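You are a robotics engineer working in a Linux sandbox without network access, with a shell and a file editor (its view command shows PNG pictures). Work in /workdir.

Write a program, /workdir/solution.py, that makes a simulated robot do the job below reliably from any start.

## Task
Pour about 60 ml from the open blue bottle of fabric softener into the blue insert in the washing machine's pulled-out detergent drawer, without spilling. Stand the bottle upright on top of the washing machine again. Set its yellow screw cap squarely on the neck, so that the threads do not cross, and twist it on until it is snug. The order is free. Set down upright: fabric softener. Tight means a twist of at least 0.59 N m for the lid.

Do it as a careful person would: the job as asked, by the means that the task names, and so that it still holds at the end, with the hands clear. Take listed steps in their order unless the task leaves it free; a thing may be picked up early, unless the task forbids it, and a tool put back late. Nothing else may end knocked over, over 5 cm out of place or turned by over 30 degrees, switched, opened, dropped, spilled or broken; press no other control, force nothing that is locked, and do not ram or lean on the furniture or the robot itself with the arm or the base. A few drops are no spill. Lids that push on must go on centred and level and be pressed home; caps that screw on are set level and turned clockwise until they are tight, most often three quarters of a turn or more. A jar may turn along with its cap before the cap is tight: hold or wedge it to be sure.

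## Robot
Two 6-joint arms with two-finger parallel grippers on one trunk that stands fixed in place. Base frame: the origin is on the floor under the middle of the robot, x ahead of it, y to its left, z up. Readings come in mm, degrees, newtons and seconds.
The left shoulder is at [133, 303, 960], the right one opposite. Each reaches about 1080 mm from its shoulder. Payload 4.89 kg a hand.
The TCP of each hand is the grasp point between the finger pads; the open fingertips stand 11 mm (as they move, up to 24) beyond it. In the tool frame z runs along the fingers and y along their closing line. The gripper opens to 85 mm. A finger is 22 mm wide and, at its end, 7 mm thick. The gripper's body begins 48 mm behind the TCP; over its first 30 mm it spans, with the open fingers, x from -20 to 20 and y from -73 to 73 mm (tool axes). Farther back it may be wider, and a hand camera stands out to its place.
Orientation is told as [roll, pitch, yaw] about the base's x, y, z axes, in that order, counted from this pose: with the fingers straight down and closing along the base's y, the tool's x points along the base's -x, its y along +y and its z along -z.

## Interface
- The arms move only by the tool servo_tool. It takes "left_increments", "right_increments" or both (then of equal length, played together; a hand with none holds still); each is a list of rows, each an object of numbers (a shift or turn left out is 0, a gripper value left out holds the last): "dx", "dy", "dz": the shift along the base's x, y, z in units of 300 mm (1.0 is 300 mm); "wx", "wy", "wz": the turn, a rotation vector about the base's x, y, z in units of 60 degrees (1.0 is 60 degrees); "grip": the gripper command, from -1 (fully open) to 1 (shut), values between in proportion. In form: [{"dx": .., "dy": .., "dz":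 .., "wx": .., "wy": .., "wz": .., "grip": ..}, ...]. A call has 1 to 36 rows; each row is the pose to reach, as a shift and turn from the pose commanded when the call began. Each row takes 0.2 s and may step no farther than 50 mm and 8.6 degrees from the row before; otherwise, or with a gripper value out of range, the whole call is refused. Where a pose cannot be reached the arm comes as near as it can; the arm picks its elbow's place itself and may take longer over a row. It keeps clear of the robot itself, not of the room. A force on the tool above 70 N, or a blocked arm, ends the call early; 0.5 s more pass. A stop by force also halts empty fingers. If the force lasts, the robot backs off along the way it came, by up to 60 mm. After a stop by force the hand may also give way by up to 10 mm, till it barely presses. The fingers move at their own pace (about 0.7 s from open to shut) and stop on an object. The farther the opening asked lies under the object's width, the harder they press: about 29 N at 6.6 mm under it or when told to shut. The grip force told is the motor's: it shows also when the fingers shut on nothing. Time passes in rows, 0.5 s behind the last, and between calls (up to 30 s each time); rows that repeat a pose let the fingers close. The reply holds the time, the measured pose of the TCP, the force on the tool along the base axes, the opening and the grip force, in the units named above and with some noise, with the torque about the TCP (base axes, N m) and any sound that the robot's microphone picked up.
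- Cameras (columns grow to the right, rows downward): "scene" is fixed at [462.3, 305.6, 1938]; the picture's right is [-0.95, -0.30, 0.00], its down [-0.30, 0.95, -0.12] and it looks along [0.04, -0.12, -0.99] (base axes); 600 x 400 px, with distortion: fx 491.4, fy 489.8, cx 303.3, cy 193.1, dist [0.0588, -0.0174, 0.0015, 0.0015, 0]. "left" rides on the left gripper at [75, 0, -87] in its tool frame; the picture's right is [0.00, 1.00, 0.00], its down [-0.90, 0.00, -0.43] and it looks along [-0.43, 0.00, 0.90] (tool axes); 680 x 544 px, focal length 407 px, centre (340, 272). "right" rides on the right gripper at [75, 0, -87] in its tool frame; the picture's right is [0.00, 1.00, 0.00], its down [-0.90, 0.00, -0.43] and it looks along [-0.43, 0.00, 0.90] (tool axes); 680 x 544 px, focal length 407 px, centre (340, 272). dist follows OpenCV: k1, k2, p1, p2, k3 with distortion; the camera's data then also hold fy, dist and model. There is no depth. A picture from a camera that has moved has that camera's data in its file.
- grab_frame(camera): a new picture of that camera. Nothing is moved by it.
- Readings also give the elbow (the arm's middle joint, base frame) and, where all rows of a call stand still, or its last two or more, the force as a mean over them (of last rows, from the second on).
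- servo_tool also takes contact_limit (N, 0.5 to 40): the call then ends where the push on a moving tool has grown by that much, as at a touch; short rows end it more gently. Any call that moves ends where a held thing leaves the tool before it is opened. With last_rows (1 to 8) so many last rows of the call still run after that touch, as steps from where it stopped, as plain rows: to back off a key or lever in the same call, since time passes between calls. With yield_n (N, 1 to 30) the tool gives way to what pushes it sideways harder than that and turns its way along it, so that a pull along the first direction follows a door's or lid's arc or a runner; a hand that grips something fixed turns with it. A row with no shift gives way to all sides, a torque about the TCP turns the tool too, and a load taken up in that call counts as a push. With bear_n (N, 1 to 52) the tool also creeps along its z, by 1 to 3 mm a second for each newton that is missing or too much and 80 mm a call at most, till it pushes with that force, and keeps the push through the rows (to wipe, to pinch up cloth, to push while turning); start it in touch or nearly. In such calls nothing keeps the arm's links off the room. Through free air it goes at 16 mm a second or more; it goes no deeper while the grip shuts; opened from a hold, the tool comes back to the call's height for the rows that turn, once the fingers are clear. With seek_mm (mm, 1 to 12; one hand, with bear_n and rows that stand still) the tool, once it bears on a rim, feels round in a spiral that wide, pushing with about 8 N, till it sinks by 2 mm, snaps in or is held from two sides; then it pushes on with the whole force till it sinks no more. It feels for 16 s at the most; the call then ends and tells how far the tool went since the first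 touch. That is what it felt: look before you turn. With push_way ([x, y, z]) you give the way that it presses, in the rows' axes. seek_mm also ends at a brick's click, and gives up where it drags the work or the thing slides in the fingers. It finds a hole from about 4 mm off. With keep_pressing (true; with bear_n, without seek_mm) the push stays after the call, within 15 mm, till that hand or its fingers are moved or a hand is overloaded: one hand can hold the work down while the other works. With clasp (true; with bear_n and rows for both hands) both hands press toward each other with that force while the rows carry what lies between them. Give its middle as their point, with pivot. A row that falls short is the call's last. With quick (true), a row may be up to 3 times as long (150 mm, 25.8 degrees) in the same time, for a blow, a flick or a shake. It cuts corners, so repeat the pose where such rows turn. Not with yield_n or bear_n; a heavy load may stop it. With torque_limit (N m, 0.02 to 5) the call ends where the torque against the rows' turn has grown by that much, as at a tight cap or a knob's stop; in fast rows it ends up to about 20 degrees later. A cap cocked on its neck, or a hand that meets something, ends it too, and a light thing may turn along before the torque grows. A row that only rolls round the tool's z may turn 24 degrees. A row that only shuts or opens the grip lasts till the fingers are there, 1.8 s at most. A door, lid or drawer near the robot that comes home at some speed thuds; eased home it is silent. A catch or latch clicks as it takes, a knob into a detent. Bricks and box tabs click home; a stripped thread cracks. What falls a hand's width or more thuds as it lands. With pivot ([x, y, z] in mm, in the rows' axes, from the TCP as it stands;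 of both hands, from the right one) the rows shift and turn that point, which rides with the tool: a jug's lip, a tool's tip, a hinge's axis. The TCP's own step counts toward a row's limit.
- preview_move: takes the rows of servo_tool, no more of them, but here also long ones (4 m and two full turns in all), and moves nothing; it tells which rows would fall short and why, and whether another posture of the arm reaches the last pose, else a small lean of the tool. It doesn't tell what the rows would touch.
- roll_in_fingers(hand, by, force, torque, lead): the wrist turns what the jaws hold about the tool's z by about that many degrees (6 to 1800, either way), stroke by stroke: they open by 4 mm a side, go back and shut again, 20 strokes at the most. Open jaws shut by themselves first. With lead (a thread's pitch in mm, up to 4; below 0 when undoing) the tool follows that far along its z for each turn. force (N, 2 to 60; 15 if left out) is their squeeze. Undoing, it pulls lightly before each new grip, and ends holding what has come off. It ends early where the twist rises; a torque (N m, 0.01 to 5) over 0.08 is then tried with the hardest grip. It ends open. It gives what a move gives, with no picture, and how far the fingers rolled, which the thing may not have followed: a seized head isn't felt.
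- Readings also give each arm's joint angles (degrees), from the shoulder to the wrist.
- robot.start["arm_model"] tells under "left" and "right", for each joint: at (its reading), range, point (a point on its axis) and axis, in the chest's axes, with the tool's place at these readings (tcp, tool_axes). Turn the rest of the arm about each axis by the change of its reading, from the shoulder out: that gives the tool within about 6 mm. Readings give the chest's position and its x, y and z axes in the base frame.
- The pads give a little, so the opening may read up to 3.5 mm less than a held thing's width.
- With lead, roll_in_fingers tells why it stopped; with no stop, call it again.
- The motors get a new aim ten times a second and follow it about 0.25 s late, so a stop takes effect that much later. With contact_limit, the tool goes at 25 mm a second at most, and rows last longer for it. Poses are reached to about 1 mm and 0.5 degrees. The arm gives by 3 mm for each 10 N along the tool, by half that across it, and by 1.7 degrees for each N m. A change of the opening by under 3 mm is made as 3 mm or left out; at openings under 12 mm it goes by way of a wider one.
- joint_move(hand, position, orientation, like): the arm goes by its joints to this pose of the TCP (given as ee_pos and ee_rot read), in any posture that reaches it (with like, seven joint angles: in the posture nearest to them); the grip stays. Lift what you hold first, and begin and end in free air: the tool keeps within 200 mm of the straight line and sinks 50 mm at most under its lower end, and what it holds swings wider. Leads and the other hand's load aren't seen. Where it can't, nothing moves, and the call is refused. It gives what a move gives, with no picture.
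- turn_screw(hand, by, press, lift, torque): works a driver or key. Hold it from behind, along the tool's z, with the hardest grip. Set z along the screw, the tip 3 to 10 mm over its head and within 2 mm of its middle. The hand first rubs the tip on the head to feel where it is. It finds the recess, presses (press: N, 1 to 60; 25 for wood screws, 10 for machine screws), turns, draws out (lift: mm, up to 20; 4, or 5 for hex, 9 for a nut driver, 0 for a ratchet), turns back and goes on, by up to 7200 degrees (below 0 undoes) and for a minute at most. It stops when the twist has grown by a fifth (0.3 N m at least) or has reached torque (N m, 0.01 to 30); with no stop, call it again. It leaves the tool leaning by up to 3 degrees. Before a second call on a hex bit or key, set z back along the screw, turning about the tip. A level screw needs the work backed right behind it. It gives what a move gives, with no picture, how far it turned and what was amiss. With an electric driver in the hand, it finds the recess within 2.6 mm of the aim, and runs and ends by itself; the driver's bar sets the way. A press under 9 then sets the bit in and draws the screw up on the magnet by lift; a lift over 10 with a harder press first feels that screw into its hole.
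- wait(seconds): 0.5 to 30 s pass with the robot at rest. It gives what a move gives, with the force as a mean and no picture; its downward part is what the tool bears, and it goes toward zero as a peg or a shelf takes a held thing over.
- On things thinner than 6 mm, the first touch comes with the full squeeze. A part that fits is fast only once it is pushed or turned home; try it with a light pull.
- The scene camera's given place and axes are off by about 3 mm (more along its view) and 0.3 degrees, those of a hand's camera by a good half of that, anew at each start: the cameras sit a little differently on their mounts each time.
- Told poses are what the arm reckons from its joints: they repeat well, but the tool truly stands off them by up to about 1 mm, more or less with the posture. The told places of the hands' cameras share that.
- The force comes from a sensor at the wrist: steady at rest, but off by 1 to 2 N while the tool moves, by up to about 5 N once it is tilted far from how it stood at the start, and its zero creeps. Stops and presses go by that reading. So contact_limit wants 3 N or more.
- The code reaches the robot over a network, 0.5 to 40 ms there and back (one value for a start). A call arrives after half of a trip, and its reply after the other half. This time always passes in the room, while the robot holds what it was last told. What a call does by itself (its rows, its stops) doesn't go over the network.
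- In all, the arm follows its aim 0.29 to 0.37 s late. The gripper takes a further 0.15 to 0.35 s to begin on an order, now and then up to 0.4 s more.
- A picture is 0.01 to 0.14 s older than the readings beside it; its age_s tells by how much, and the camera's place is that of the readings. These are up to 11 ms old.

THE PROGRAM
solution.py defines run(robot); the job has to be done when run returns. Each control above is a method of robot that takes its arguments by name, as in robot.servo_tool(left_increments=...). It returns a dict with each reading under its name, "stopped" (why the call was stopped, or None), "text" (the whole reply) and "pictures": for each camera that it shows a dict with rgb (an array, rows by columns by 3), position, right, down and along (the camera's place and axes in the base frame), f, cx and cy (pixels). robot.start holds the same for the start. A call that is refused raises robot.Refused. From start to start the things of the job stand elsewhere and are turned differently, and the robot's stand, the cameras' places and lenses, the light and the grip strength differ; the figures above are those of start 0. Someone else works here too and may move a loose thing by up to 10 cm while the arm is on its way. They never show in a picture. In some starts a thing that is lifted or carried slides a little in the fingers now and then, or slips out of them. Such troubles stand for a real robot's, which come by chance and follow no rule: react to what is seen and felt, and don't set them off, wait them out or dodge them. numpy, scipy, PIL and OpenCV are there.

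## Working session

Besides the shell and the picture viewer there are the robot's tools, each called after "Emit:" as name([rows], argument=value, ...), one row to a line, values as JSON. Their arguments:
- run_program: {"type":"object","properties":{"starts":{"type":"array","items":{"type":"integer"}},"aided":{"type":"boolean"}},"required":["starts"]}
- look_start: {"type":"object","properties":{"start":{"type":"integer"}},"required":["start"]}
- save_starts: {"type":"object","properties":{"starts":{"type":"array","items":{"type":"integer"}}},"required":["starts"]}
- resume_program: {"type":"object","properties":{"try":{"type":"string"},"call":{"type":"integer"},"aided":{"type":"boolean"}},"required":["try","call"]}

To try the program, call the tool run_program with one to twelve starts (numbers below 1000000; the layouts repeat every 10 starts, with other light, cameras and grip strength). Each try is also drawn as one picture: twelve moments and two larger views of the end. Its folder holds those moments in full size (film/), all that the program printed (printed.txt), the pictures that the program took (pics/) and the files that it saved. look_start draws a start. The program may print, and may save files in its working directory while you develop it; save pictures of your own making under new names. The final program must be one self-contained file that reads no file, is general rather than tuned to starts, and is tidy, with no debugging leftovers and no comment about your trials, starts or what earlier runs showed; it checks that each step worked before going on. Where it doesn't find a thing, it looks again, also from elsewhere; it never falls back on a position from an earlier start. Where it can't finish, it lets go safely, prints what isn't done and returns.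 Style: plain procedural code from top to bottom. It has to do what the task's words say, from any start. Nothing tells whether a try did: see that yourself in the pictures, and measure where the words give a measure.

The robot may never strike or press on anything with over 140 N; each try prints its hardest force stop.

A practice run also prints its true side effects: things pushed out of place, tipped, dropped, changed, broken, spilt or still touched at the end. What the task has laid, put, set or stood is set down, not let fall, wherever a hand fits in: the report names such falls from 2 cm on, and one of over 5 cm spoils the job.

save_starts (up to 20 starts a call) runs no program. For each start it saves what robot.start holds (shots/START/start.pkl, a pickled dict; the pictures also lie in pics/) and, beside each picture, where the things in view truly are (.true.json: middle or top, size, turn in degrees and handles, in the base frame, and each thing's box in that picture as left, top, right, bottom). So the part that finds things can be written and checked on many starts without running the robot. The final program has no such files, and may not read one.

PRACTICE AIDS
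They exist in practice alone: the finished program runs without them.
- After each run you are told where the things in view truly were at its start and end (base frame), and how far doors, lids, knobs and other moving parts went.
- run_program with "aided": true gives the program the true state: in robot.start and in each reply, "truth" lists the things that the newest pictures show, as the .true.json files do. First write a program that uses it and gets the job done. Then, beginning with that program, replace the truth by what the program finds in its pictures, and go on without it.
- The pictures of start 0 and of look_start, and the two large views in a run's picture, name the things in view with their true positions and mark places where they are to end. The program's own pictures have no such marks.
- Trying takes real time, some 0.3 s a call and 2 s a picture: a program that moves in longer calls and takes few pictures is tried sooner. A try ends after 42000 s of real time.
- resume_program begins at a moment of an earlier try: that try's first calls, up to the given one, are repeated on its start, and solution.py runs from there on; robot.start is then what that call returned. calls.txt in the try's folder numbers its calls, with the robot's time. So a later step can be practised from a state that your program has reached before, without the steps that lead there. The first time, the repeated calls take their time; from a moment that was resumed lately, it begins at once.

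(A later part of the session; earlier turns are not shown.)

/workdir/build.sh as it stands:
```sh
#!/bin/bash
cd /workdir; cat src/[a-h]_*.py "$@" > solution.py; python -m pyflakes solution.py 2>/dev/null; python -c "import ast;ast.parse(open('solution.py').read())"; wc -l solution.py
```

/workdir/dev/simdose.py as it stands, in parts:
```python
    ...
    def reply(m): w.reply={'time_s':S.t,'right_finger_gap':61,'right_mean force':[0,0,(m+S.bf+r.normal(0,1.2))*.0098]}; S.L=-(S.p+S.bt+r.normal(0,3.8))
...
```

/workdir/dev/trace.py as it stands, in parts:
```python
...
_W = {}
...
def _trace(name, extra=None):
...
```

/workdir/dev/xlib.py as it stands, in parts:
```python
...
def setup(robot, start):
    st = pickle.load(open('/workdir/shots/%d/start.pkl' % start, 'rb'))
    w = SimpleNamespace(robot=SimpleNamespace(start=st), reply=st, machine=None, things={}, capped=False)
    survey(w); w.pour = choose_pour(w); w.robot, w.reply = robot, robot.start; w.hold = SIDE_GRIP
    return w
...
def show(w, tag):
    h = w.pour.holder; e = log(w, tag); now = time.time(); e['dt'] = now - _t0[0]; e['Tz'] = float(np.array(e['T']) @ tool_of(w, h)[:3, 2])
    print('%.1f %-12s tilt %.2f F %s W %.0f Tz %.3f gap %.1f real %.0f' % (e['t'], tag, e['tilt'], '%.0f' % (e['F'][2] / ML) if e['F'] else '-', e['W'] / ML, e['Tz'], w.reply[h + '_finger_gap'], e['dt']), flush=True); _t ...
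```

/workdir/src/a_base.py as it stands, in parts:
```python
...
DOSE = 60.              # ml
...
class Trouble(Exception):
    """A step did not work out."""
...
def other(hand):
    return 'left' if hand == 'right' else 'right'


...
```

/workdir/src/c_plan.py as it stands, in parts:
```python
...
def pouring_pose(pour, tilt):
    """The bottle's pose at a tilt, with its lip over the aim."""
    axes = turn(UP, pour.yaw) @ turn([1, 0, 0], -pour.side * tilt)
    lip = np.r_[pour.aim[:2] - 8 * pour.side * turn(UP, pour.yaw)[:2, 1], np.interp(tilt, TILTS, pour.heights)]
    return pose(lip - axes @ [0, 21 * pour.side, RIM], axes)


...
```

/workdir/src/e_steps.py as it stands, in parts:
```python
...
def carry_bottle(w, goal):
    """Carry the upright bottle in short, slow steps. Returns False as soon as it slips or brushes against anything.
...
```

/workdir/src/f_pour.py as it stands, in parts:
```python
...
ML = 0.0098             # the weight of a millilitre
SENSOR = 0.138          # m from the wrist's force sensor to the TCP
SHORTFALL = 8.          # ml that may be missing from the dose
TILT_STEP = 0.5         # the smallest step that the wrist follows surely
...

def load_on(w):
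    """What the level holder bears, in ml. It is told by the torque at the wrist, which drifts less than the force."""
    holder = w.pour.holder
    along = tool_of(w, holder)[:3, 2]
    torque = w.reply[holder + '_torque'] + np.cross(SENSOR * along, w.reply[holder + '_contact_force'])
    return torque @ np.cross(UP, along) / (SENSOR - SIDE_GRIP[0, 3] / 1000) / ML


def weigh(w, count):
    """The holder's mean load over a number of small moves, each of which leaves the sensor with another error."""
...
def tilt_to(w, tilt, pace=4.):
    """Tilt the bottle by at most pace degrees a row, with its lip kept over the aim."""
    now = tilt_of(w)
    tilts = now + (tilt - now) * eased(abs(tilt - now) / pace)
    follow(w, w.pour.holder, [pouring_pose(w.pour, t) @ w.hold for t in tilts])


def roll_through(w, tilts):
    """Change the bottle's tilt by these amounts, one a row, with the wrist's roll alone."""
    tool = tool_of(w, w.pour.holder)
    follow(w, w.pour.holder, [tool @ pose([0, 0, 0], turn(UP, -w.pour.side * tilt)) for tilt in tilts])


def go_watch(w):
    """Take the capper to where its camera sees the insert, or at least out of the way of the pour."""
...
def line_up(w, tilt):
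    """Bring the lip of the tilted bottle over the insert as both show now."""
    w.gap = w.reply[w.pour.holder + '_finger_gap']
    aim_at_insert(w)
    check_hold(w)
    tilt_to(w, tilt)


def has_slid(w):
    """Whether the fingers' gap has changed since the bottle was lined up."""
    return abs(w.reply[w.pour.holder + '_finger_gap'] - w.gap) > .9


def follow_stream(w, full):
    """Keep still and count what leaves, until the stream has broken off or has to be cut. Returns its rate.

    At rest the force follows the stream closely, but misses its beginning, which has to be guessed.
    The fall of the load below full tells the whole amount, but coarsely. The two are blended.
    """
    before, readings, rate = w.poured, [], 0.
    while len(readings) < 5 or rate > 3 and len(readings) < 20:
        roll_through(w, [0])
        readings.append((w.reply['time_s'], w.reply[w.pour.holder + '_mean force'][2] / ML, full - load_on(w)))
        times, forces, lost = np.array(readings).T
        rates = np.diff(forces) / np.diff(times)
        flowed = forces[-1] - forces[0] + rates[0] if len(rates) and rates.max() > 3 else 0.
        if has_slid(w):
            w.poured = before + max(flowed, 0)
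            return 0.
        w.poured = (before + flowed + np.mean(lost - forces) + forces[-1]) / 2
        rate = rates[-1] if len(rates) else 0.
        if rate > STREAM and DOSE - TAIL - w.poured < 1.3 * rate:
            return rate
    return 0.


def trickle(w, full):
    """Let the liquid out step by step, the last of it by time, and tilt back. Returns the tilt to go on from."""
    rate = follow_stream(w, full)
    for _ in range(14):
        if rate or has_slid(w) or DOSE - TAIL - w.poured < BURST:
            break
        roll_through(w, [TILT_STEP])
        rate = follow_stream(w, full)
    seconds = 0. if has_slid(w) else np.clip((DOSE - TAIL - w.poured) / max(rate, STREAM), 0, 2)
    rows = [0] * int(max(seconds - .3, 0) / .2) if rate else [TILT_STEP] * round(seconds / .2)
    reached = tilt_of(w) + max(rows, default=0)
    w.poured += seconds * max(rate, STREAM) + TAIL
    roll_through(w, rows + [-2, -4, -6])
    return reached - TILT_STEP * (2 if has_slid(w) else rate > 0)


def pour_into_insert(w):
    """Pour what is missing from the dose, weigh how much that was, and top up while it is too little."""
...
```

```bash
cd /workdir && cat dev/trace.py dev/xlib.py dev/x11.py dev/simdose.py dev/many.sh dev/log.sh; ls runs
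```

```text
# ======== development tracing (not part of the final program)
import functools, time as _time
np.set_printoptions(precision=1, suppress=True, linewidth=220)
_W = {}
def _fmt(v):
    if isinstance(v, np.ndarray) and v.shape == (4, 4): return '<%s yaw %.0f%s>' % (v[:3, 3], yaw_of(v), ' axis %s' % v[:3, 2] if v[2, 2] < .9 else '')
    if isinstance(v, tuple): return '(' + ', '.join(map(_fmt, v)) + ')'
    if isinstance(v, SimpleNamespace): return '%s yaw %.0f side %d wrist %d aim %s lip %.0f' % (v.holder, v.yaw, v.side, v.wrist, v.aim[:2], v.heights[-1])
    if isinstance(v, list): return '[%d]' % len(v)
    if isinstance(v, (float, np.floating)): return '%.3f' % v
    return str(v)
def _truth():
    return ' '.join('%s%s/%s/%s' % (t['name'][:3], t['centre'], t.get('yaw'), t.get('tilt')) for t in _W.get('truth', []) if t['name'] in ('lid', 'fabric softener'))
def _trace(name, extra=None):
    f = globals()[name]
    @functools.wraps(f)
    def g(*a, **k):
        if a and isinstance(a[0], SimpleNamespace) and hasattr(a[0], 'reply'): _W['w'] = a[0]
        w = _W['w']
        try:
            r = f(*a, **k)
        except Exception as e:
            print('%6.1f %s FAILED %r' % (w.reply['time_s'], name, e)); raise
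        print('%6.1f %s %s -> %s %s' % (w.reply['time_s'], name, [x for x in a if isinstance(x, str)] or '', _fmt(r), extra(w, a) if extra else ''))
        return r
    globals()[name] = g
_look = look
def look(w, *cameras):
    out = []
    for c in cameras:
        r = w.robot.grab_frame(camera=c); _W['truth'] = r.get('truth', []); out.append(r['pictures'][c])
    return out
_servo = servo
def servo(w, hand, rows, **o):
    r = _servo(w, hand, rows, **o)
    if r or 'bear_n' in o or 'sound' in w.reply['text'] or 'heard' in w.reply['text']:
        print('%6.1f   servo %s %s p %s F %s gap %s | %s' % (w.reply['time_s'], hand, o, w.reply[hand + '_ee_pos'], w.reply.get(hand + '_mean force', w.reply[hand + '_contact_force']), w.reply[hand + '_finger_gap'], ' / '.join(l[:110] for l in w.reply['text'].split('\n') if not l.startswith(('left_', 'right_', 'time', 'chest')) and 'joints allow' not in l)))
    return r
_fit = fit_outline
def fit_outline(*a):
    r = _fit(*a); _W['share'] = r[1]; return r
_trace('survey', lambda w, a: {k: _fmt(v) for k, v in w.things.items()})
_trace('has_stayed', lambda w, a: _fmt(w.things[a[2]]) + ' share %.2f ' % _W.get('share', 0) + _truth())
_trace('check_hold', lambda w, a: 'share %.2f lip error %s' % (_W['share'], place(SIDE_GRIP @ np.linalg.inv(w.hold), [[0, 0, RIM]])[0] - [0, 0, RIM]) + _truth())
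_trace('aim_at_insert', lambda w, a: _fmt(w.things['insert']) + ' share %.2f' % _W['share'])
_trace('cap_in_hand', lambda w, a: 'share %.2f ' % _W['share'] + _truth())
_trace('set_grip', lambda w, a: w.reply[a[1] + '_grasp_force'] if a[2] > 0 else '')
_trace('tighten_cap', lambda w, a: (w.reply['left_torque'], w.reply['right_torque'], w.reply[other(w.pour.holder) + '_ee_pos']))
_trace('follow_stream', lambda w, a: 'tilt %.2f poured %.1f' % (tilt_of(w), w.poured))
_trace('trickle', lambda w, a: 'poured %.1f' % w.poured)
_trace('weigh', lambda w, a: 'tilt %.1f tare %.0f gap %.1f' % (tilt_of(w), w.tare, w.reply[w.pour.holder + '_finger_gap']))
_trace('seat_cap', lambda w, a: 'mouth ' + _fmt(_W.get('mouth')))
_mouth = mouth_in
def mouth_in(*a):
    r = _mouth(*a); _W['mouth'] = r if r is not None else _W.get('mouth'); return r
for _n in ('carry_bottle', 'pour_into_insert', 'choose_pour', 'find', 'move_over_top', 'take_bottle', 'stand_bottle', 'take_cap', 'put_back'): _trace(_n)
_rt = roll_through
def roll_through(w, tilts):
    _rt(w, tilts); h = w.pour.holder
    _W.setdefault('rolls', []).append((w.reply['time_s'], list(map(float, tilts)), float(tilt_of(w)), w.reply.get(h + '_mean force', [0, 0, 0])[2] / ML, float(load_on(w)), w.reply[h + '_finger_gap']))
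    import json; json.dump(_W['rolls'], open('rolls.json', 'w'))
_stand = stand_bottle
def stand_bottle(w):
    look(w, other(w.pour.holder)); _stand(w)

import json, time, pickle
LOG = []
def setup(robot, start):
    st = pickle.load(open('/workdir/shots/%d/start.pkl' % start, 'rb'))
    w = SimpleNamespace(robot=SimpleNamespace(start=st), reply=st, machine=None, things={}, capped=False)
    survey(w); w.pour = choose_pour(w); w.robot, w.reply = robot, robot.start; w.hold = SIDE_GRIP
    return w
def wt(w):
    h = w.pour.holder; z = tool_of(w, h)[:3, 2]
    return float((w.reply[h + '_torque'] + np.cross(.138 * z, w.reply[h + '_contact_force'])) @ np.cross(UP, z) / .148)
def log(w, tag):
    h = w.pour.holder
    r = w.reply; e = dict(tag=tag, t=r['time_s'], F=r.get(h + '_mean force'), f=r[h + '_contact_force'], T=r[h + '_torque'], p=r[h + '_ee_pos'], rot=r[h + '_ee_rot'], q=r[h + '_joint angles'], tilt=tilt_of(w), real=time.time(), W=wt(w), text=[l for l in r['text'].split('\n') if not l.startswith(('left_', 'right_', 'time', 'chest'))])
    LOG.append(e); json.dump(LOG, open('log.json', 'w')); return e
def still(w, tag):
    servo(w, w.pour.holder, [{}]); return log(w, tag)
def roll(w, ds):
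    z = tool_of(w, w.pour.holder)[:3, 2] * -w.pour.side
    servo(w, w.pour.holder, [dict(zip(('wx', 'wy', 'wz'), (z * d / 60).tolist())) for d in ds]); return log(w, 'roll')
def bobs(w, n, tag):
    out = []
    for k in range(n):
        servo(w, w.pour.holder, [{'dz': 5 / 300}, {}, {}, {}]); out.append(log(w, tag)['W'])
    print(tag, 'W %.3f +- %.3f' % (np.mean(out), np.std(out) / np.sqrt(n)), 'F %.3f' % np.mean([e['F'][2] for e in LOG[-n:]]))
    return np.mean(out)
_t0 = [time.time()]
def show(w, tag):
    h = w.pour.holder; e = log(w, tag); now = time.time(); e['dt'] = now - _t0[0]; e['Tz'] = float(np.array(e['T']) @ tool_of(w, h)[:3, 2])
    print('%.1f %-12s tilt %.2f F %s W %.0f Tz %.3f gap %.1f real %.0f' % (e['t'], tag, e['tilt'], '%.0f' % (e['F'][2] / ML) if e['F'] else '-', e['W'] / ML, e['Tz'], w.reply[h + '_finger_gap'], e['dt']), flush=True); _t0[0] = time.time(); return e

def run(robot):
    w = setup(robot, 26); h = w.pour.holder; c = other(h); w.lifted = {}
    show(w, 'start')
    woke = 0
    while tilt_of(w) < 88.4 and woke < 4:
        roll_through(w, [1.2]); e = show(w, 'step')
        if e['dt'] > 30: woke += 1
        elif not woke:
            for k in range(2): roll_through(w, [0]); show(w, '   still')
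import sys,glob,numpy as np
G={}
exec(''.join(open(f).read() for f in sorted(glob.glob('src/[a-f]_*.py'))),G)
from types import SimpleNamespace as NS
def trial(seed,verbose=False):
    r=np.random.default_rng(seed); S=NS(th=-20,cmd=0,p=0.,q=0.,on=False,t=0.,bf=0.,bt=r.normal(0,4.5),awake=0,tongue=0,hs=r.uniform(8,30),q0=r.uniform(4,7),k=r.uniform(.12,.25),stick=r.uniform(.1,.55),passes=0,on0=88.5+r.uniform(.5,4),slope=r.uniform(35,55))
    w=NS(pour=NS(holder='right'),reply={'time_s':0,'right_finger_gap':61},poured=0.,things={},tare=-430)
    def adv(dt):
        ps=[]
        for _ in range(round(dt/.05)):
            h=(S.th-S.on0)*S.slope-S.p
            if S.awake>0:
                S.awake-=.05
                S.tongue=np.clip(S.tongue+(.05 if h>-20 else -.2),0,1)
                if not S.on and S.tongue>.9 and h>S.hs: S.on=True; S.awake=max(S.awake,r.uniform(1.3,2))
                if h<-20: S.on=False
                S.q+=((max(S.q0+S.k*h,0) if S.on else 0)-S.q)*.05/(.25 if S.on else .45); S.p+=S.q*.05
                if S.q>10.5: S.awake=max(S.awake,.2)
            else:
                if S.on: S.on=False; S.hs=r.uniform(0,15)
            S.t+=.05; ps.append(S.p)
        return np.mean(ps)
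    def reply(m): w.reply={'time_s':S.t,'right_finger_gap':61,'right_mean force':[0,0,(m+S.bf+r.normal(0,1.2))*.0098]}; S.L=-(S.p+S.bt+r.normal(0,3.8))
    def roll(w,ts):
        c0=S.cmd; adv(.4)
        for t in ts:
            S.cmd=c0+t
            if abs(S.cmd-S.th)>S.stick: S.th=S.cmd-r.uniform(0,.25)*np.sign(S.cmd-S.th)*S.stick/.4; S.awake=max(S.awake,1); S.bf=.6*S.bf+r.normal(0,26); S.bt=.4*S.bt+r.normal(0,4.3)
            m=adv(.2)
        adv(.3); reply(m)
        if verbose: print('%.1f th %.2f p %.0f q %.0f est %.0f'%(S.t,S.th,S.p,S.q,w.poured),ts)
    def tilt_to(w,t,pace=4): S.cmd=t; S.th=t+r.normal(0,.15); S.awake=2; S.passes+=pace<4; S.bt=r.normal(0,4.7); reply(adv(1.))
    tb=r.normal(0,2)
    G.update(roll_through=roll,load_on=lambda w:S.L+tb,tilt_to=tilt_to,tilt_of=lambda w:S.th,weigh=lambda w,n:-S.p+r.normal(0,5/n**.5))
    for n in ('carry_bottle','pouring_pose','go_watch','aim_at_insert','check_hold'): G[n]=lambda *a:True
    try: G['pour_into_insert'](w)
    except G['Trouble']: pass
    return S.p,S.passes,S.t
if __name__=='__main__':
    x=np.array([trial(s) for s in range(1000)]); print('mean %.1f sd %.1f'%(x[:,0].mean(),x[:,0].std()),np.percentile(x[:,0],[0,1,5,25,50,75,95,99,100]).round(),np.bincount(x[:,1].astype(int)),'t %.0f'%x[:,2].mean())
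    if len(sys.argv)>1: trial(int(x[:,0].argmax()),True)
#!/bin/bash
# many.sh mode a b : runs the mock on two processors
cd /workdir; m=$(( ($2+$3)/2 )); export OMP_NUM_THREADS=1 OPENBLAS_NUM_THREADS=1
python dev/mock.py $1 $2 $m > /tmp/m1.txt 2>&1 & python dev/mock.py $1 $m $3 > /tmp/m2.txt 2>&1; wait
cat /tmp/m1.txt /tmp/m2.txt | sed -e "s/A step failed: //g; s/array//; s/'//g; s/  */ /g; s/Done: about/OK/" | cut -c1-${4:-330}
#!/bin/bash
cut -c1-300 /workdir/runs/$1/printed.txt | sed -e 's/stopped in row.*asked.*//; s/.insert.*.bottle/bottle/' | grep -v "set_grip.*-> 8[45]" | cut -c1-${2:-200}
002_start1
003_start1
004_start1
005_start1
006_start1
007_start1
008_start1
009_start1
010_start0
010_start7
011_start0
011_start2
011_start7
012_start2
013_start2
014_start2
015_start2
016_start2
017_start2
017_start3
017_start4
017_start5
018_start5
019_start4
019_start5
020_start4
021_start4
022_start4
023_start5
024_start5
025_start5
026_start26
028_start26
029_start26
030_start26
```

```bash
cd /workdir && for r in 028 029 030; do echo "== $r"; cut -c1-140 runs/${r}_start26/printed.txt | head -90; done; cat dev/x9.py dev/x10.py
```

```text
== 028
106.7 a     tilt 87.80 q6 -87.9 F -571 W 528 Tz 0.101 real 63
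107.5 b     tilt 87.80 q6 -87.9 F -570 W 525 Tz 0.099 real 3
108.6 bob   tilt 87.90 q6 -87.4 F - W 529 Tz 0.091 real 5
109.4 a     tilt 87.90 q6 -87.4 F -516 W 538 Tz 0.091 real 3
110.2 b     tilt 87.90 q6 -87.4 F -521 W 535 Tz 0.090 real 4
111.1 roll  tilt 88.30 q6 -88.2 F - W 529 Tz 0.083 real 3
111.9 a     tilt 88.30 q6 -88.2 F -517 W 526 Tz 0.082 real 3
112.8 b     tilt 88.30 q6 -88.2 F -514 W 526 Tz 0.085 real 3
113.8 bob   tilt 88.30 q6 -88.2 F - W 522 Tz 0.084 real 4
114.7 a     tilt 88.30 q6 -88.2 F -482 W 522 Tz 0.088 real 4
115.5 b     tilt 88.30 q6 -88.2 F -483 W 525 Tz 0.093 real 3
116.3 roll  tilt 88.90 q6 -88.3 F - W 527 Tz 0.079 real 3
117.2 a     tilt 88.90 q6 -88.3 F -491 W 537 Tz 0.087 real 3
118.0 b     tilt 88.90 q6 -88.3 F -491 W 531 Tz 0.092 real 3
119.0 bob   tilt 88.90 q6 -88.3 F - W 524 Tz 0.068 real 3
119.9 a     tilt 88.90 q6 -88.3 F -507 W 531 Tz 0.077 real 3
120.7 b     tilt 88.90 q6 -88.3 F -506 W 522 Tz 0.085 real 4
121.6 roll  tilt 89.30 q6 -89.1 F - W 531 Tz 0.088 real 3
122.4 a     tilt 89.30 q6 -89.1 F -486 W 505 Tz 0.070 real 3
123.2 b     tilt 89.30 q6 -89.1 F -488 W 518 Tz 0.079 real 3
124.3 bob   tilt 89.30 q6 -89.1 F - W 513 Tz 0.073 real 4
125.1 a     tilt 89.30 q6 -89.1 F -508 W 527 Tz 0.097 real 3
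126.0 b     tilt 89.30 q6 -89.1 F -508 W 525 Tz 0.096 real 3
126.8 roll  tilt 89.80 q6 -89.2 F - W 530 Tz 0.070 real 3
127.7 a     tilt 89.80 q6 -89.2 F -489 W 524 Tz 0.075 real 4
128.5 b     tilt 89.80 q6 -89.2 F -487 W 527 Tz 0.087 real 3
129.5 bob   tilt 89.80 q6 -89.2 F - W 531 Tz 0.085 real 4
130.4 a     tilt 89.80 q6 -89.2 F -482 W 533 Tz 0.082 real 4
131.2 b     tilt 89.80 q6 -89.2 F -481 W 527 Tz 0.087 real 4
132.1 roll  tilt 90.30 q6 -90.0 F - W 528 Tz 0.083 real 4
132.9 a     tilt 90.20 q6 -90.0 F -465 W 530 Tz 0.076 real 3
133.7 b     tilt 90.20 q6 -90.0 F -461 W 530 Tz 0.076 real 3
134.6 b     tilt 90.20 q6 -90.0 F -457 W 539 Tz 0.083 real 3
135.4 b     tilt 90.20 q6 -90.0 F -459 W 521 Tz 0.076 real 3
136.4 bob   tilt 90.30 q6 -90.0 F - W 531 Tz 0.088 real 4
137.3 a     tilt 90.20 q6 -90.0 F -458 W 524 Tz 0.085 real 3
138.1 b     tilt 90.20 q6 -90.0 F -454 W 524 Tz 0.077 real 3
139.0 b     tilt 90.20 q6 -90.0 F -453 W 527 Tz 0.071 real 3
139.8 roll  tilt 90.80 q6 -90.1 F - W 527 Tz 0.094 real 3
140.7 a     tilt 90.80 q6 -90.1 F -458 W 527 Tz 0.091 real 3
141.5 b     tilt 90.80 q6 -90.1 F -461 W 533 Tz 0.090 real 3
142.5 bob   tilt 90.80 q6 -90.1 F - W 529 Tz 0.087 real 4
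143.4 a     tilt 90.80 q6 -90.1 F -503 W 519 Tz 0.095 real 3
144.2 b     tilt 90.80 q6 -90.1 F -507 W 532 Tz 0.103 real 3
145.1 roll  tilt 91.20 q6 -90.9 F - W 535 Tz 0.085 real 3
145.9 a     tilt 91.20 q6 -90.9 F -514 W 535 Tz 0.089 real 3
146.7 b     tilt 91.20 q6 -90.9 F -516 W 525 Tz 0.093 real 3
147.8 bob   tilt 91.20 q6 -90.9 F - W 539 Tz 0.080 real 4
148.6 a     tilt 91.20 q6 -90.9 F -460 W 524 Tz 0.078 real 3
149.4 b     tilt 91.20 q6 -90.9 F -461 W 539 Tz 0.080 real 3
150.3 roll  tilt 92.10 q6 -91.8 F - W 539 Tz 0.084 real 4
151.1 a     tilt 92.10 q6 -91.8 F -458 W 528 Tz 0.083 real 4
152.0 b     tilt 92.10 q6 -91.8 F -459 W 534 Tz 0.081 real 3
153.0 bob   tilt 92.10 q6 -91.8 F - W 524 Tz 0.074 real 4
153.8 a     tilt 92.10 q6 -91.8 F -474 W 528 Tz 0.082 real 3
154.7 b     tilt 92.10 q6 -91.8 F -473 W 518 Tz 0.079 real 3
155.6 roll  tilt 92.50 q6 -92.0 F - W 525 Tz 0.100 real 4
156.5 a     tilt 92.40 q6 -92.1 F -480 W 529 Tz 0.102 real 4
157.3 b     tilt 92.40 q6 -92.1 F -480 W 529 Tz 0.098 real 3
158.3 bob   tilt 92.40 q6 -92.1 F - W 537 Tz 0.086 real 4
159.2 a     tilt 92.50 q6 -92.1 F -476 W 537 Tz 0.087 real 4
160.0 b     tilt 92.40 q6 -92.1 F -476 W 543 Tz 0.085 real 3
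160.9 roll  tilt 92.90 q6 -92.8 F - W 526 Tz 0.092 real 3
161.7 a     tilt 92.90 q6 -92.8 F -494 W 522 Tz 0.084 real 3
162.6 b     tilt 92.90 q6 -92.8 F -490 W 528 Tz 0.086 real 3
163.4 b     tilt 92.90 q6 -92.8 F -492 W 522 Tz 0.091 real 3
164.4 bob   tilt 92.90 q6 -92.8 F - W 528 Tz 0.079 real 4
165.3 a     tilt 92.90 q6 -92.8 F -480 W 528 Tz 0.079 real 3
166.1 b     tilt 92.90 q6 -92.8 F -478 W 518 Tz 0.089 real 3
166.9 roll  tilt 93.40 q6 -93.0 F - W 524 Tz 0.082 real 3
167.8 a     tilt 93.40 q6 -93.0 F -469 W 530 Tz 0.077 real 3
168.6 b     tilt 93.40 q6 -93.0 F -469 W 530 Tz 0.077 real 3
169.7 bob   tilt 93.40 q6 -93.0 F - W 512 Tz 0.081 real 4
170.5 a     tilt 93.40 q6 -93.0 F -485 W 518 Tz 0.083 real 3
171.4 b     tilt 93.40 q6 -93.0 F -483 W 525 Tz 0.093 real 3
172.2 roll  tilt 93.90 q6 -93.8 F - W 525 Tz 0.008 real 55
173.1 a     tilt 94.00 q6 -93.9 F -470 W 461 Tz -0.013 real 136
173.9 b     tilt 94.00 q6 -93.9 F -423 W 427 Tz -0.004 real 128
174.7 b     tilt 94.00 q6 -93.8 F -390 W 398 Tz -0.011 real 130
175.6 b     tilt 94.00 q6 -93.8 F -370 W 379 Tz -0.000 real 133
176.4 b     tilt 94.00 q6 -93.8 F -355 W 348 Tz 0.006 real 133
177.3 b     tilt 94.00 q6 -93.8 F -341 W 350 Tz -0.000 real 137
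178.1 b     tilt 94.00 q6 -93.8 F -329 W 333 Tz 0.011 real 136
178.9 b     tilt 94.00 q6 -93.8 F -316 W 329 Tz 0.003 real 141
179.8 b     tilt 94.00 q6 -93.8 F -307 W 306 Tz 0.001 real 143
181.0 back  tilt 87.80 q6 -87.2 F - W 318 Tz 0.021 real 199
183.3 safe  tilt 68.30 q6 -68.7 F - W 316 Tz 0.141 real 259
313.4767656237928
203.4 after tilt 68.30 q6 -68.7 F -288 W 327 Tz 0.122 real 215
== 029
98.6 start        tilt 68.00 F -506 W 526 Tz 0.228 gap 60.8 real 209
106.3 to 89.7 p2.5 tilt 90.00 F - W 529 Tz 0.057 gap 60.8 real 188
107.1 still        tilt 90.00 F -551 W 516 Tz 0.055 gap 60.8 real 115
108.0 still        tilt 90.00 F -543 W 497 Tz 0.042 gap 60.8 real 125
108.8 still        tilt 90.00 F -540 W 495 Tz 0.056 gap 60.8 real 58
109.7 roll -.5     tilt 89.50 F - W 501 Tz 0.031 gap 60.8 real 7
110.5 still        tilt 89.50 F -502 W 501 Tz 0.034 gap 60.8 real 3
115.0 wait         tilt 89.50 F -495 W 492 Tz 0.028 gap 60.8 real 12
119.6 wait         tilt 89.50 F -494 W 496 Tz 0.036 gap 60.8 real 14
124.1 wait         tilt 89.50 F -496 W 505 Tz 0.030 gap 60.8 real 14
128.6 wait         tilt 89.50 F -493 W 501 Tz 0.038 gap 60.8 real 13
133.2 wait         tilt 89.50 F -483 W 501 Tz 0.034 gap 60.8 real 12
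137.7 wait         tilt 89.50 F -474 W 486 Tz 0.036 gap 60.8 real 13
138.5 roll .5      tilt 90.00 F - W 492 Tz 0.030 gap 60.8 real 2
139.4 still        tilt 89.90 F -483 W 502 Tz 0.034 gap 60.8 real 2
== 030
98.6 start        tilt 68.00 F -506 W 526 Tz 0.228 gap 60.8 real 7
103.2 step         tilt 69.50 F - W 536 Tz 0.240 gap 60.8 real 11
104.0    still     tilt 69.40 F -519 W 530 Tz 0.253 gap 60.8 real 2
104.9    still     tilt 69.40 F -519 W 539 Tz 0.234 gap 60.8 real 2
105.7 step         tilt 70.40 F - W 517 Tz 0.244 gap 60.8 real 2
106.6    still     tilt 70.40 F -528 W 532 Tz 0.232 gap 60.8 real 2
107.4    still     tilt 70.40 F -527 W 524 Tz 0.247 gap 60.8 real 2
108.2 step         tilt 71.70 F - W 532 Tz 0.210 gap 60.8 real 2
109.1    still     tilt 71.60 F -532 W 528 Tz 0.208 gap 60.8 real 2
109.9    still     tilt 71.60 F -536 W 516 Tz 0.215 gap 60.8 real 2
110.8 step         tilt 72.90 F - W 528 Tz 0.215 gap 60.8 real 2
111.6    still     tilt 72.90 F -500 W 522 Tz 0.213 gap 60.8 real 2
112.4    still     tilt 72.90 F -494 W 529 Tz 0.241 gap 60.8 real 2
113.3 step         tilt 74.30 F - W 547 Tz 0.222 gap 60.8 real 2
114.1    still     tilt 74.40 F -507 W 541 Tz 0.221 gap 60.8 real 2
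115.0    still     tilt 74.30 F -505 W 537 Tz 0.219 gap 60.8 real 2
115.8 step         tilt 75.20 F - W 529 Tz 0.210 gap 60.8 real 2
116.6    still     tilt 75.20 F -492 W 533 Tz 0.222 gap 60.8 real 2
117.5    still     tilt 75.20 F -489 W 539 Tz 0.216 gap 60.8 real 2
118.3 step         tilt 76.50 F - W 520 Tz 0.195 gap 60.8 real 2
119.2    still     tilt 76.50 F -519 W 536 Tz 0.197 gap 60.8 real 2
120.0    still     tilt 76.50 F -521 W 526 Tz 0.197 gap 60.8 real 2
120.8 step         tilt 77.80 F - W 515 Tz 0.196 gap 60.8 real 2
121.7    still     tilt 77.80 F -517 W 524 Tz 0.199 gap 60.8 real 2
122.5    still     tilt 77.80 F -515 W 524 Tz 0.196 gap 60.8 real 2
123.4 step         tilt 78.80 F - W 517 Tz 0.182 gap 60.8 real 2
124.2    still     tilt 78.80 F -518 W 526 Tz 0.186 gap 60.8 real 2
125.0    still     tilt 78.80 F -518 W 523 Tz 0.185 gap 60.8 real 2
125.9 step         tilt 80.20 F - W 532 Tz 0.181 gap 60.8 real 2
126.7    still     tilt 80.20 F -511 W 531 Tz 0.159 gap 60.8 real 2
127.6    still     tilt 80.20 F -512 W 532 Tz 0.181 gap 60.8 real 2
128.4 step         tilt 81.50 F - W 515 Tz 0.149 gap 60.8 real 2
129.2    still     tilt 81.50 F -509 W 524 Tz 0.138 gap 60.8 real 2
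130.1    still     tilt 81.50 F -504 W 528 Tz 0.157 gap 60.8 real 2
130.9 step         tilt 82.60 F - W 536 Tz 0.145 gap 60.8 real 2
131.8    still     tilt 82.60 F -492 W 527 Tz 0.145 gap 60.8 real 2
132.6    still     tilt 82.60 F -495 W 518 Tz 0.153 gap 60.8 real 2
133.5 step         tilt 83.80 F - W 527 Tz 0.138 gap 60.8 real 2
134.4    still     tilt 83.80 F -472 W 521 Tz 0.150 gap 60.8 real 2
135.2    still     tilt 83.80 F -473 W 523 Tz 0.144 gap 60.8 real 2
136.1 step         tilt 84.80 F - W 529 Tz 0.131 gap 60.8 real 54
136.9 step         tilt 86.40 F - W 516 Tz 0.116 gap 60.8 real 96
137.8 step         tilt 87.40 F - W 515 Tz 0.087 gap 60.8 real 99
138.6 step         tilt 88.70 F - W 514 Tz 0.086 gap 60.8 real 98

def run(robot):
    w = setup(robot, 26); h = w.pour.holder; c = other(h); w.lifted = {}
    t0 = [time.time()]
    def show(tag):
        e = log(w, tag); now = time.time()
        print('%.1f %-5s tilt %.2f q6 %.1f F %s W %.0f Tz %.3f real %.0f' % (e['t'], tag, e['tilt'], e['q'][-1], '%.0f' % (e['F'][2] / ML) if e['F'] else '-', e['W'] / ML, np.array(e['T']) @ tool_of(w, h)[:3, 2], now - t0[0]), flush=True); t0[0] = time.time(); return e
    def stills():
        servo(w, h, [{}]); a = show('a')
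        for _ in range(8):
            servo(w, h, [{}]); b = show('b')
            if b['F'][2] - a['F'][2] < .035: break
            a = b
        return b
    stills()
    for k in range(12):
        servo(w, h, [{'dz': 5 / 300}, {}]); show('bob'); b = stills()
        if b['W'] / ML < 530 - 50: break
        roll_through(w, [.5]); show('roll'); stills()
    roll_through(w, [-2, -4, -6]); show('back')
    tilt_to(w, 68); show('safe')
    print(weigh(w, 14)); show('after'); look(w, c)

def run(robot):
    w = setup(robot, 26); h = w.pour.holder; c = other(h); w.lifted = {}
    show(w, 'start')
    def shift(v):
        tool = tool_of(w, h); follow(w, h, [pose(v) @ tool, tool])
    ax = pouring_pose(w.pour, 90)[:3, 2]
    tests = [('to 89.7 p2.5', lambda: tilt_to(w, 89.7, 2.5)), ('back', lambda: tilt_to(w, 68)),
             ('to 89 p4', lambda: tilt_to(w, 89, 4)), ('back', lambda: tilt_to(w, 68)),
             ('to 88 p8', lambda: tilt_to(w, 88, 8)),
             ('wig 2', lambda: roll_through(w, [-2, 0])), ('wig 4', lambda: roll_through(w, [-4, 0])),
             ('bob 15', lambda: shift(15 * UP)), ('ax 5', lambda: shift(-5 * ax)), ('ax 12', lambda: shift(-12 * ax)),
             ('wig 8', lambda: roll_through(w, [-8, 0])), ('ax 25', lambda: shift(-25 * ax))]
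    for tag, f in tests:
        f()
        if show(w, tag)['dt'] > 35: break
    else: return
    for k in range(3): roll_through(w, [0]); show(w, 'still')
    roll_through(w, [-.5]); show(w, 'roll -.5'); roll_through(w, [0]); show(w, 'still')
    for k in range(6): w.reply = robot.wait(seconds=4); show(w, 'wait')
    roll_through(w, [.5]); show(w, 'roll .5'); roll_through(w, [0]); show(w, 'still')
```

```bash
cd /workdir && dev/log.sh 026_start26 160 | head -80; for r in runs/00*_start1 runs/01[2-6]_start2; do echo "== $r $(wc -l < $r/printed.txt)"; done
```

```text
   0.0 survey  -> None {bottle': '<[553.9 223.7 850. ] yaw -8>', 'cap': '<[842.3 214.8 868. ] yaw 0>', 'soap': '<[924.7 409.7 850. ] yaw 46>'}
   0.0 choose_pour  -> right yaw 58 side 1 wrist -1 aim [499.9  16.1] lip 868 
   6.3 has_stayed ['left', 'bottle'] -> True <[557.5 229.7 850. ] yaw 173> share 0.84 
   9.1 has_stayed ['left', 'bottle'] -> True <[559.  230.1 850. ] yaw -4> share 0.72 
  14.3 set_grip ['left'] -> 42.500 32.6
  24.1   servo left {'contact_limit': 4} p [542.6, 231.5, 1104.6] F [1.0, 0.3, -3.5] gap 42.5 | 
  27.7 move_over_top ['bottle'] -> True 
  31.2 has_stayed ['left', 'bottle'] -> True <[541.5 233.6 850. ] yaw 61> share 0.84 
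  40.8 has_stayed ['left', 'bottle'] -> True <[541.5 233.6 850. ] yaw 61> share 0.84 
  42.8 has_stayed ['left', 'bottle'] -> True <[541.3 233.5 850. ] yaw 61> share 0.84 
  47.1 set_grip ['right'] -> 60.800 32.3
  47.1 take_bottle  -> None 
  63.7 carry_bottle  -> True 
  71.4 weigh  -> 532.538 tilt 0.1 tare 73 gap 60.8
  77.4 aim_at_insert  -> None <[500.9  17.  741. ] yaw 66> share 0.88
  77.4 check_hold  -> None share 0.81 lip error [-1.7  0.3  2.1]
  98.6 weigh  -> 530.484 tilt 68.1 tare 73 gap 60.8
 106.0 follow_stream  -> 0.000 tilt 87.89 poured 1.1
 111.1 follow_stream  -> 0.000 tilt 88.49 poured -4.1
 116.2 follow_stream  -> 0.000 tilt 88.89 poured 2.5
 121.2 follow_stream  -> 0.000 tilt 89.49 poured -0.7
 126.2 follow_stream  -> 0.000 tilt 89.89 poured 4.0
 131.3 follow_stream  -> 0.000 tilt 90.39 poured 16.4
 137.2 follow_stream  -> 0.000 tilt 90.79 poured 15.8
 142.2 follow_stream  -> 0.000 tilt 91.39 poured 5.7
 147.2 follow_stream  -> 0.000 tilt 91.79 poured 2.6
 152.3 follow_stream  -> 0.000 tilt 92.28 poured 4.5
 157.3 follow_stream  -> 0.000 tilt 92.69 poured 5.8
 162.4 follow_stream  -> 0.000 tilt 93.59 poured 5.0
 164.9 follow_stream  -> 56.122 tilt 94.28 poured 107.7
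 166.2 trickle  -> 93.783 poured 113.7
 188.6 weigh  -> 396.334 tilt 67.9 tare 73 gap 60.8
 188.6 pour_into_insert  -> None 
 217.4 carry_bottle  -> True 
 221.7   servo right {'contact_limit': 4} p [620.8, 260.9, 960.2] F [1.1, -1.2, -1.0] gap 60.8 | 
 222.9 stand_bottle  -> None 
 226.0 set_grip ['right'] -> 60.800 32.4
 232.1 has_stayed ['left', 'cap'] -> True <[845.3 220.2 868. ] yaw 0> share 0.59 
 233.8 has_stayed ['left', 'cap'] -> False <[845.3 220.2 868. ] yaw 0> share 0.56 
 236.4 has_stayed ['left', 'cap'] -> True <[846.  220.2 868. ] yaw 0> share 0.56 
 238.1 has_stayed ['left', 'cap'] -> True <[845.9 219.8 868. ] yaw 0> share 0.56 
 243.1 set_grip ['left'] -> 49.700 32.7
 245.3 cap_in_hand  -> <[844.6 218.7 998.9] yaw 0> share 0.62 
 245.3 take_cap  -> <[844.6 218.7 998.9] yaw 0> 
 248.8 cap_in_hand  -> <[ 656.2  263.4 1167.2] yaw -0> share 0.72 
 256.5   servo left {'bear_n': 8} p [625.9, 274.3, 1141.4] F [-0.53, -0.18, 7.84] gap 49.7 | 
 256.5 cap_in_hand  -> <[ 623.8  273.6 1138.4] yaw 0> share 0.72 
 271.8   servo left {'bear_n': 8, 'seek_mm': 4} p [622.2, 273.7, 1114.0] F [-0.58, -0.78, 6.31] gap 49.7 | the left tool went since the first touch: [-3.8, -0.9
 271.8 cap_in_hand  -> <[ 620.5  272.9 1111.2] yaw -1> share 0.72 
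 271.8 seat_cap  -> False mouth [ 624.5  273.9 1087. ]
 276.2 cap_in_hand  -> <[ 657.1  263.5 1166.8] yaw -0> share 0.75 
 283.9   servo left {'bear_n': 8} p [625.1, 274.8, 1141.8] F [-0.43, -0.7, 7.99] gap 49.7 | 
 283.9 cap_in_hand  -> <[ 623.2  274.  1139.1] yaw 0> share 0.72 
 300.9   servo left {'bear_n': 8, 'seek_mm': 6} p [621.3, 274.4, 1113.8] F [-0.37, -0.83, 6.37] gap 49.7 | the left tool went since the first touch: [-3.8, -0.4
 300.9 cap_in_hand  -> <[ 620.2  274.  1111.1] yaw -2> share 0.72 
 300.9 seat_cap  -> False mouth [ 624.7  275.5 1087. ]
 305.4 cap_in_hand  -> <[ 656.4  263.3 1167.5] yaw 0> share 0.50 
 313.0   servo left {'bear_n': 8} p [624.8, 276.9, 1141.6] F [0.33, -0.21, 8.02] gap 49.7 | 
 313.0 cap_in_hand  -> <[ 625.6  278.6 1134.6] yaw 0> share 0.62 
 329.9   servo left {'bear_n': 8, 'seek_mm': 8} p [629.7, 276.5, 1141.8] F [-0.73, -1.03, 7.6] gap 49.7 | the left tool went since the first touch: [4.8, -0.4, 
 329.9 cap_in_hand  -> <[ 628.4  275.9 1137.8] yaw -3> share 0.72 
 329.9 seat_cap  -> False mouth [ 624.2  276.3 1087. ]
 332.9 cap_in_hand  -> <[ 656.4  262.8 1167. ] yaw -0> share 0.62 
 340.6   servo left {'bear_n': 8} p [625.5, 277.1, 1141.7] F [0.45, 0.31, 7.73] gap 49.7 | 
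 340.6 cap_in_hand  -> <[ 623.4  276.  1139. ] yaw 0> share 0.72 
 357.5   servo left {'bear_n': 8, 'seek_mm': 10} p [628.5, 281.3, 1142.7] F [-0.5, -0.82, 7.6] gap 49.7 | the left tool went since the first touch: [3.2, 4.2, 1
 357.5 cap_in_hand  -> <[ 626.6  280.5 1139.8] yaw -2> share 0.75 
 357.5 seat_cap  -> False mouth [ 624.7  276.4 1087. ]
A step failed: the cap does not take the thread.
 367.1   servo left {'contact_limit': 4} p [848.3, 220.9, 878.6] F [0.2, -0.1, -0.1] gap 49.7 | 
 368.3   servo left {'contact_limit': 4} p [848.2, 220.8, 878.6] F [0.0, -0.1, 0.4] gap 49.7 | 
 369.5   servo left {'contact_limit': 4} p [848.1, 220.8, 878.6] F [0.0, 0.2, 0.6] gap 49.7 | 
 369.5 put_back ['left'] -> None 
 377.0 survey  -> None {bottle': '<[620.3 259.7 850. ] yaw 46>', 'cap': '<[844.7 217.  868. ] yaw 0>', 'soap': '<[929.4 412.7 850. ] yaw -5>'}
 378.3 has_stayed ['left', 'cap'] -> True <[848.6 222.2 874.2] yaw 2 axis [-1. -0. -0.]> share 0.66 
 381.7 has_stayed ['left', 'cap'] -> True <[848.  222.  874.2] yaw 5 axis [-1.  -0.1 -0. ]> share 0.56 
 386.8 set_grip ['left'] -> 49.700 31.7
 394.0   servo left {'contact_limit': 4} p [850.9, 187.0, 885.0] F [0.0, 0.6, -0.4] gap 49.7 | 
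 397.7 move_over_top ['cap'] -> True 
 399.7 has_stayed ['left', 'cap'] -> True <[853.1 189.2 868. ] yaw 0> share 0.59 
== runs/002_start1 433
== runs/003_start1 12
== runs/004_start1 38
== runs/005_start1 71
== runs/006_start1 13
== runs/007_start1 81
== runs/008_start1 126
== runs/009_start1 29
== runs/012_start2 49
== runs/013_start2 0
== runs/014_start2 2
== runs/015_start2 9
== runs/016_start2 2
```

```bash
cd /workdir && cp src/f_pour.py dev/f_pour_old.py && python - <<'E'
s=open('src/f_pour.py').read()
a=s.index('SHORTFALL ='); b=s.index('def load_on')
s=s[:a]+'''SHORTFALL = 9.          # ml that may be missing from the dose
STREAM = 16.            # ml/s, a stream that can be stopped in time
TAIL = 6.               # ml that still drip while the bottle is tilted back


'''+s[b:]
a=s.index('def follow_stream')
s=s[:a]+'''def follow_stream(w, full):
    """Keep still and count what leaves, until the stream breaks off or the dose is nearly out. Returns its rate.

    The torque tells the whole amount, but coarsely. The force at rest tells closely how fast it grows.
    """
    before, readings, rate = w.poured, [], 1.3 * STREAM
    while DOSE - TAIL - w.poured > 1.3 * rate and (len(readings) < 3 or rate > 4 and len(readings) < 12):
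        roll_through(w, [0])
        if has_slid(w):
            return 0.
        readings.append((w.reply['time_s'], w.reply[w.pour.holder + '_mean force'][2] / ML, full - load_on(w)))
        times, forces, lost = np.array(readings).T
        w.poured = np.mean(lost - forces) + forces[-1]
        rate = np.diff(forces)[-1] / np.diff(times)[-1] if len(readings) > 1 else max(w.poured - before, STREAM)
    return rate


def pour_once(w, tilt, full):
    """Tilt the bottle so far, let it run, the last of it by time, and cut the stream. Returns the stream's rate."""
    tilt_to(w, tilt, 2.5)
    rate = follow_stream(w, full)
    seconds = np.clip((DOSE - TAIL - w.poured) / rate - .35, 0, 1.2) if rate > 4 else 0.
    w.poured += max(rate, 0) * (seconds + .35)
    roll_through(w, [0] * round(seconds / .2) + [-2, -4, -6])
    return rate


def pour_into_insert(w):
    """Pour what is missing from the dose, weigh how much that was, and top up while it is too little."""
    if not carry_bottle(w, pouring_pose(w.pour, 0)):
        raise Trouble('the bottle has slipped in the fingers')
    go_watch(w)
    tilt = min(91 - (weigh(w, 3) - w.tare - 455) / 50, 94)      # a fuller bottle runs over sooner
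    safe = tilt - 22
    tilt_to(w, safe)
    line_up(w, safe)
    full = weigh(w, 14) + w.poured
    for _ in range(8):
        if has_slid(w):
            line_up(w, safe)
        before = w.poured
        rate = pour_once(w, tilt, full)
        tilt_to(w, safe)
        w.poured = full - weigh(w, 14)
        if w.poured > DOSE - SHORTFALL:
            return
        tilt += np.clip((STREAM - min(rate, w.poured - before + 6)) / 10, -.5, 1.2)
    raise Trouble('too little comes out of the bottle')
'''
open('src/f_pour.py','w').write(s)
t=open('dev/trace.py').read()
t=t.replace("_trace('trickle', lambda w, a: 'poured %.1f' % w.poured)","_trace('pour_once', lambda w, a: 'asked %.2f poured %.1f real %.0f' % (a[1], w.poured, _time.time() % 1e5))")
t=t.replace("    import json; json.dump(_W['rolls'], open('rolls.json', 'w'))","    print('%6.1f   roll %s tilt %.2f F %.1f W %.1f gap %.1f' % _W['rolls'][-1])")
open('dev/trace.py','w').write(t)
E
cat > dev/x12.py <<'E'

_run = run
def run(robot):
    print('real', time.time() % 1e5)
    if robot.start['time_s'] < 1:
        return _run(robot)
    w = setup(robot, 26); h = w.pour.holder; c = other(h); w.lifted = {}; w.tare = 73; _W['w'] = w
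    full, poured = 530.5, 0.
    show(w, 'start')
    for head, n in ((70, 0), (110, 0), (70, 3), (40, 0), (40, 3)):
        tilt_to(w, 89.4 + (poured + head) / 52, 2.5); show(w, 'up')
        roll_through(w, [0] * n + [-2, -4, -6]); show(w, 'back')
        tilt_to(w, 69); show(w, 'safe')
        now = full - weigh(w, 14); show(w, 'weighed')
        print('PULSE head %d rows %d -> %.1f (total %.1f)' % (head, n, now - poured, now)); poured = now
    print('real', time.time() % 1e5)
E
./build.sh dev/trace.py dev/xlib.py dev/x12.py
```

```text
1534 solution.py
```

Emit:
resume_program(try="026_start26", call=54)

```text
start 26: the program ran to its end; ended at 240 s after 85 calls; force stops 0; side effects: fabric softener tipped; fabric softener is still touched; picture: runs/031_start26/film.png
truly, at the start (base frame, mm): fabric softener middle [560.0, 230.0, 981.0], turned 173.0 degrees; detergent insert middle [500.0, 18.0, 766.0], turned -23.0 degrees; washing machine top top [690.0, 310.0, 850.0], turned -90.0 degrees
truly, at the end (base frame, mm): fabric softener middle [618.0, -53.0, 903.0], turned -123.0 degrees; detergent insert middle [500.0, 18.0, 766.0], turned -23.0 degrees; washing machine top top [690.0, 310.0, 850.0], turned -90.0 degrees; washing machine detergent drawer middle [504.0, -33.0, 763.0], slid to 170.0 (shut 0.0, open 170.0); washing machine programme dial middle [683.0, 68.0, 779.0], turned to 0.0 degrees (shut 0.0, open 300.0); lid middle [850.0, 220.0, 868.0], turned -90.0 degrees; washing machine door middle [688.0, 61.0, 510.0], turned to 0.0 degrees (shut 0.0, open 125.0)
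truly, parts that move: washing machine programme dial turns from 0 (shut) to 300 (open) degrees: 0 at the start, 0 to 0 on the way, 0 at the end; washing machine detergent drawer slides from 0 (shut) to 170 (open) mm: 170 at the start, 170 to 170 on the way, 170 at the end; washing machine door turns from 0 (shut) to 125 (open) degrees: 0 at the start, 0 to 0 on the way, 0 at the end
 16.1 741. ] yaw 61>', 'bottle': '<[553.9 223.7 850. ] yaw -8>', 'cap': '<[841.2 215.3 868. ] yaw 0>', 'soap': '<[924.7 409.7 850. ] yaw 46>'}
   0.0 choose_pour  -> right yaw 58 side 1 wrist -1 aim [499.9  16.1] lip 868 
98.6 start        tilt 68.00 F -506 W 526 Tz 0.228 gap 60.8 real 8
106.8 up           tilt 90.80 F - W 517 Tz 0.020 gap 60.8 real 186
 108.1   roll [-2.0, -4.0, -6.0] tilt 84.60 F 0.0 W 508.4 gap 60.8
108.1 back         tilt 84.60 F - W 508 Tz 0.126 gap 60.8 real 177
110.1 safe         tilt 69.40 F - W 505 Tz 0.204 gap 60.8 real 232
 130.3 weigh  -> 503.269 tilt 69.4 tare 73 gap 60.8
130.3 weighed      tilt 69.40 F -470 W 501 Tz 0.225 gap 60.8 real 51
PULSE head 70 rows 0 -> 27.2 (total 27.2)
133.9 up           tilt 91.80 F - W 491 Tz 0.015 gap 60.8 real 194
 135.1   roll [-2.0, -4.0, -6.0] tilt 85.80 F 0.0 W 480.6 gap 60.8
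135.1 back         tilt 85.80 F - W 481 Tz 0.106 gap 60.8 real 215
137.2 safe         tilt 69.30 F - W 480 Tz 0.194 gap 60.8 real 328
 157.3 weigh  -> 473.951 tilt 69.0 tare 73 gap 60.8
157.3 weighed      tilt 69.00 F -423 W 475 Tz 0.218 gap 60.8 real 49
PULSE head 110 rows 0 -> 29.3 (total 56.5)
161.0 up           tilt 92.00 F - W 454 Tz 0.036 gap 60.8 real 167
 162.8   roll [0.0, 0.0, 0.0, -2.0, -4.0, -6.0] tilt 85.90 F 0.0 W 429.3 gap 60.8
162.8 back         tilt 85.90 F - W 429 Tz 0.091 gap 60.8 real 329
164.9 safe         tilt 69.20 F - W 428 Tz 0.187 gap 60.8 real 404
 185.0 weigh  -> 438.224 tilt 69.1 tare 73 gap 60.8
185.0 weighed      tilt 69.10 F -402 W 437 Tz 0.207 gap 60.8 real 101
PULSE head 70 rows 3 -> 35.7 (total 92.3)
188.7 up           tilt 91.90 F - W 433 Tz 0.037 gap 60.8 real 195
 189.9   roll [-2.0, -4.0, -6.0] tilt 85.90 F 0.0 W 446.1 gap 60.8
189.9 back         tilt 85.90 F - W 446 Tz 0.105 gap 60.8 real 186
191.9 safe         tilt 69.10 F - W 419 Tz 0.204 gap 60.8 real 237
 212.1 weigh  -> 428.032 tilt 69.1 tare 73 gap 60.8
212.1 weighed      tilt 69.10 F -407 W 432 Tz 0.206 gap 60.8 real 67
PULSE head 40 rows 0 -> 10.2 (total 102.5)
215.8 up           tilt 92.30 F - W 417 Tz 0.027 gap 60.8 real 148
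 217.6   roll [0.0, 0.0, 0.0, -2.0, -4.0, -6.0] tilt 85.80 F 0.0 W 404.9 gap 60.8
217.6 back         tilt 85.80 F - W 405 Tz 0.089 gap 60.8 real 212
219.6 safe         tilt 69.30 F - W 414 Tz 0.197 gap 60.8 real 241
 239.8 weigh  -> 405.775 tilt 69.2 tare 73 gap 60.8
239.8 weighed      tilt 69.20 F -380 W 396 Tz 0.219 gap 60.8 real 84
PULSE head 40 rows 3 -> 22.3 (total 124.7)
real 90134.2568230629
```

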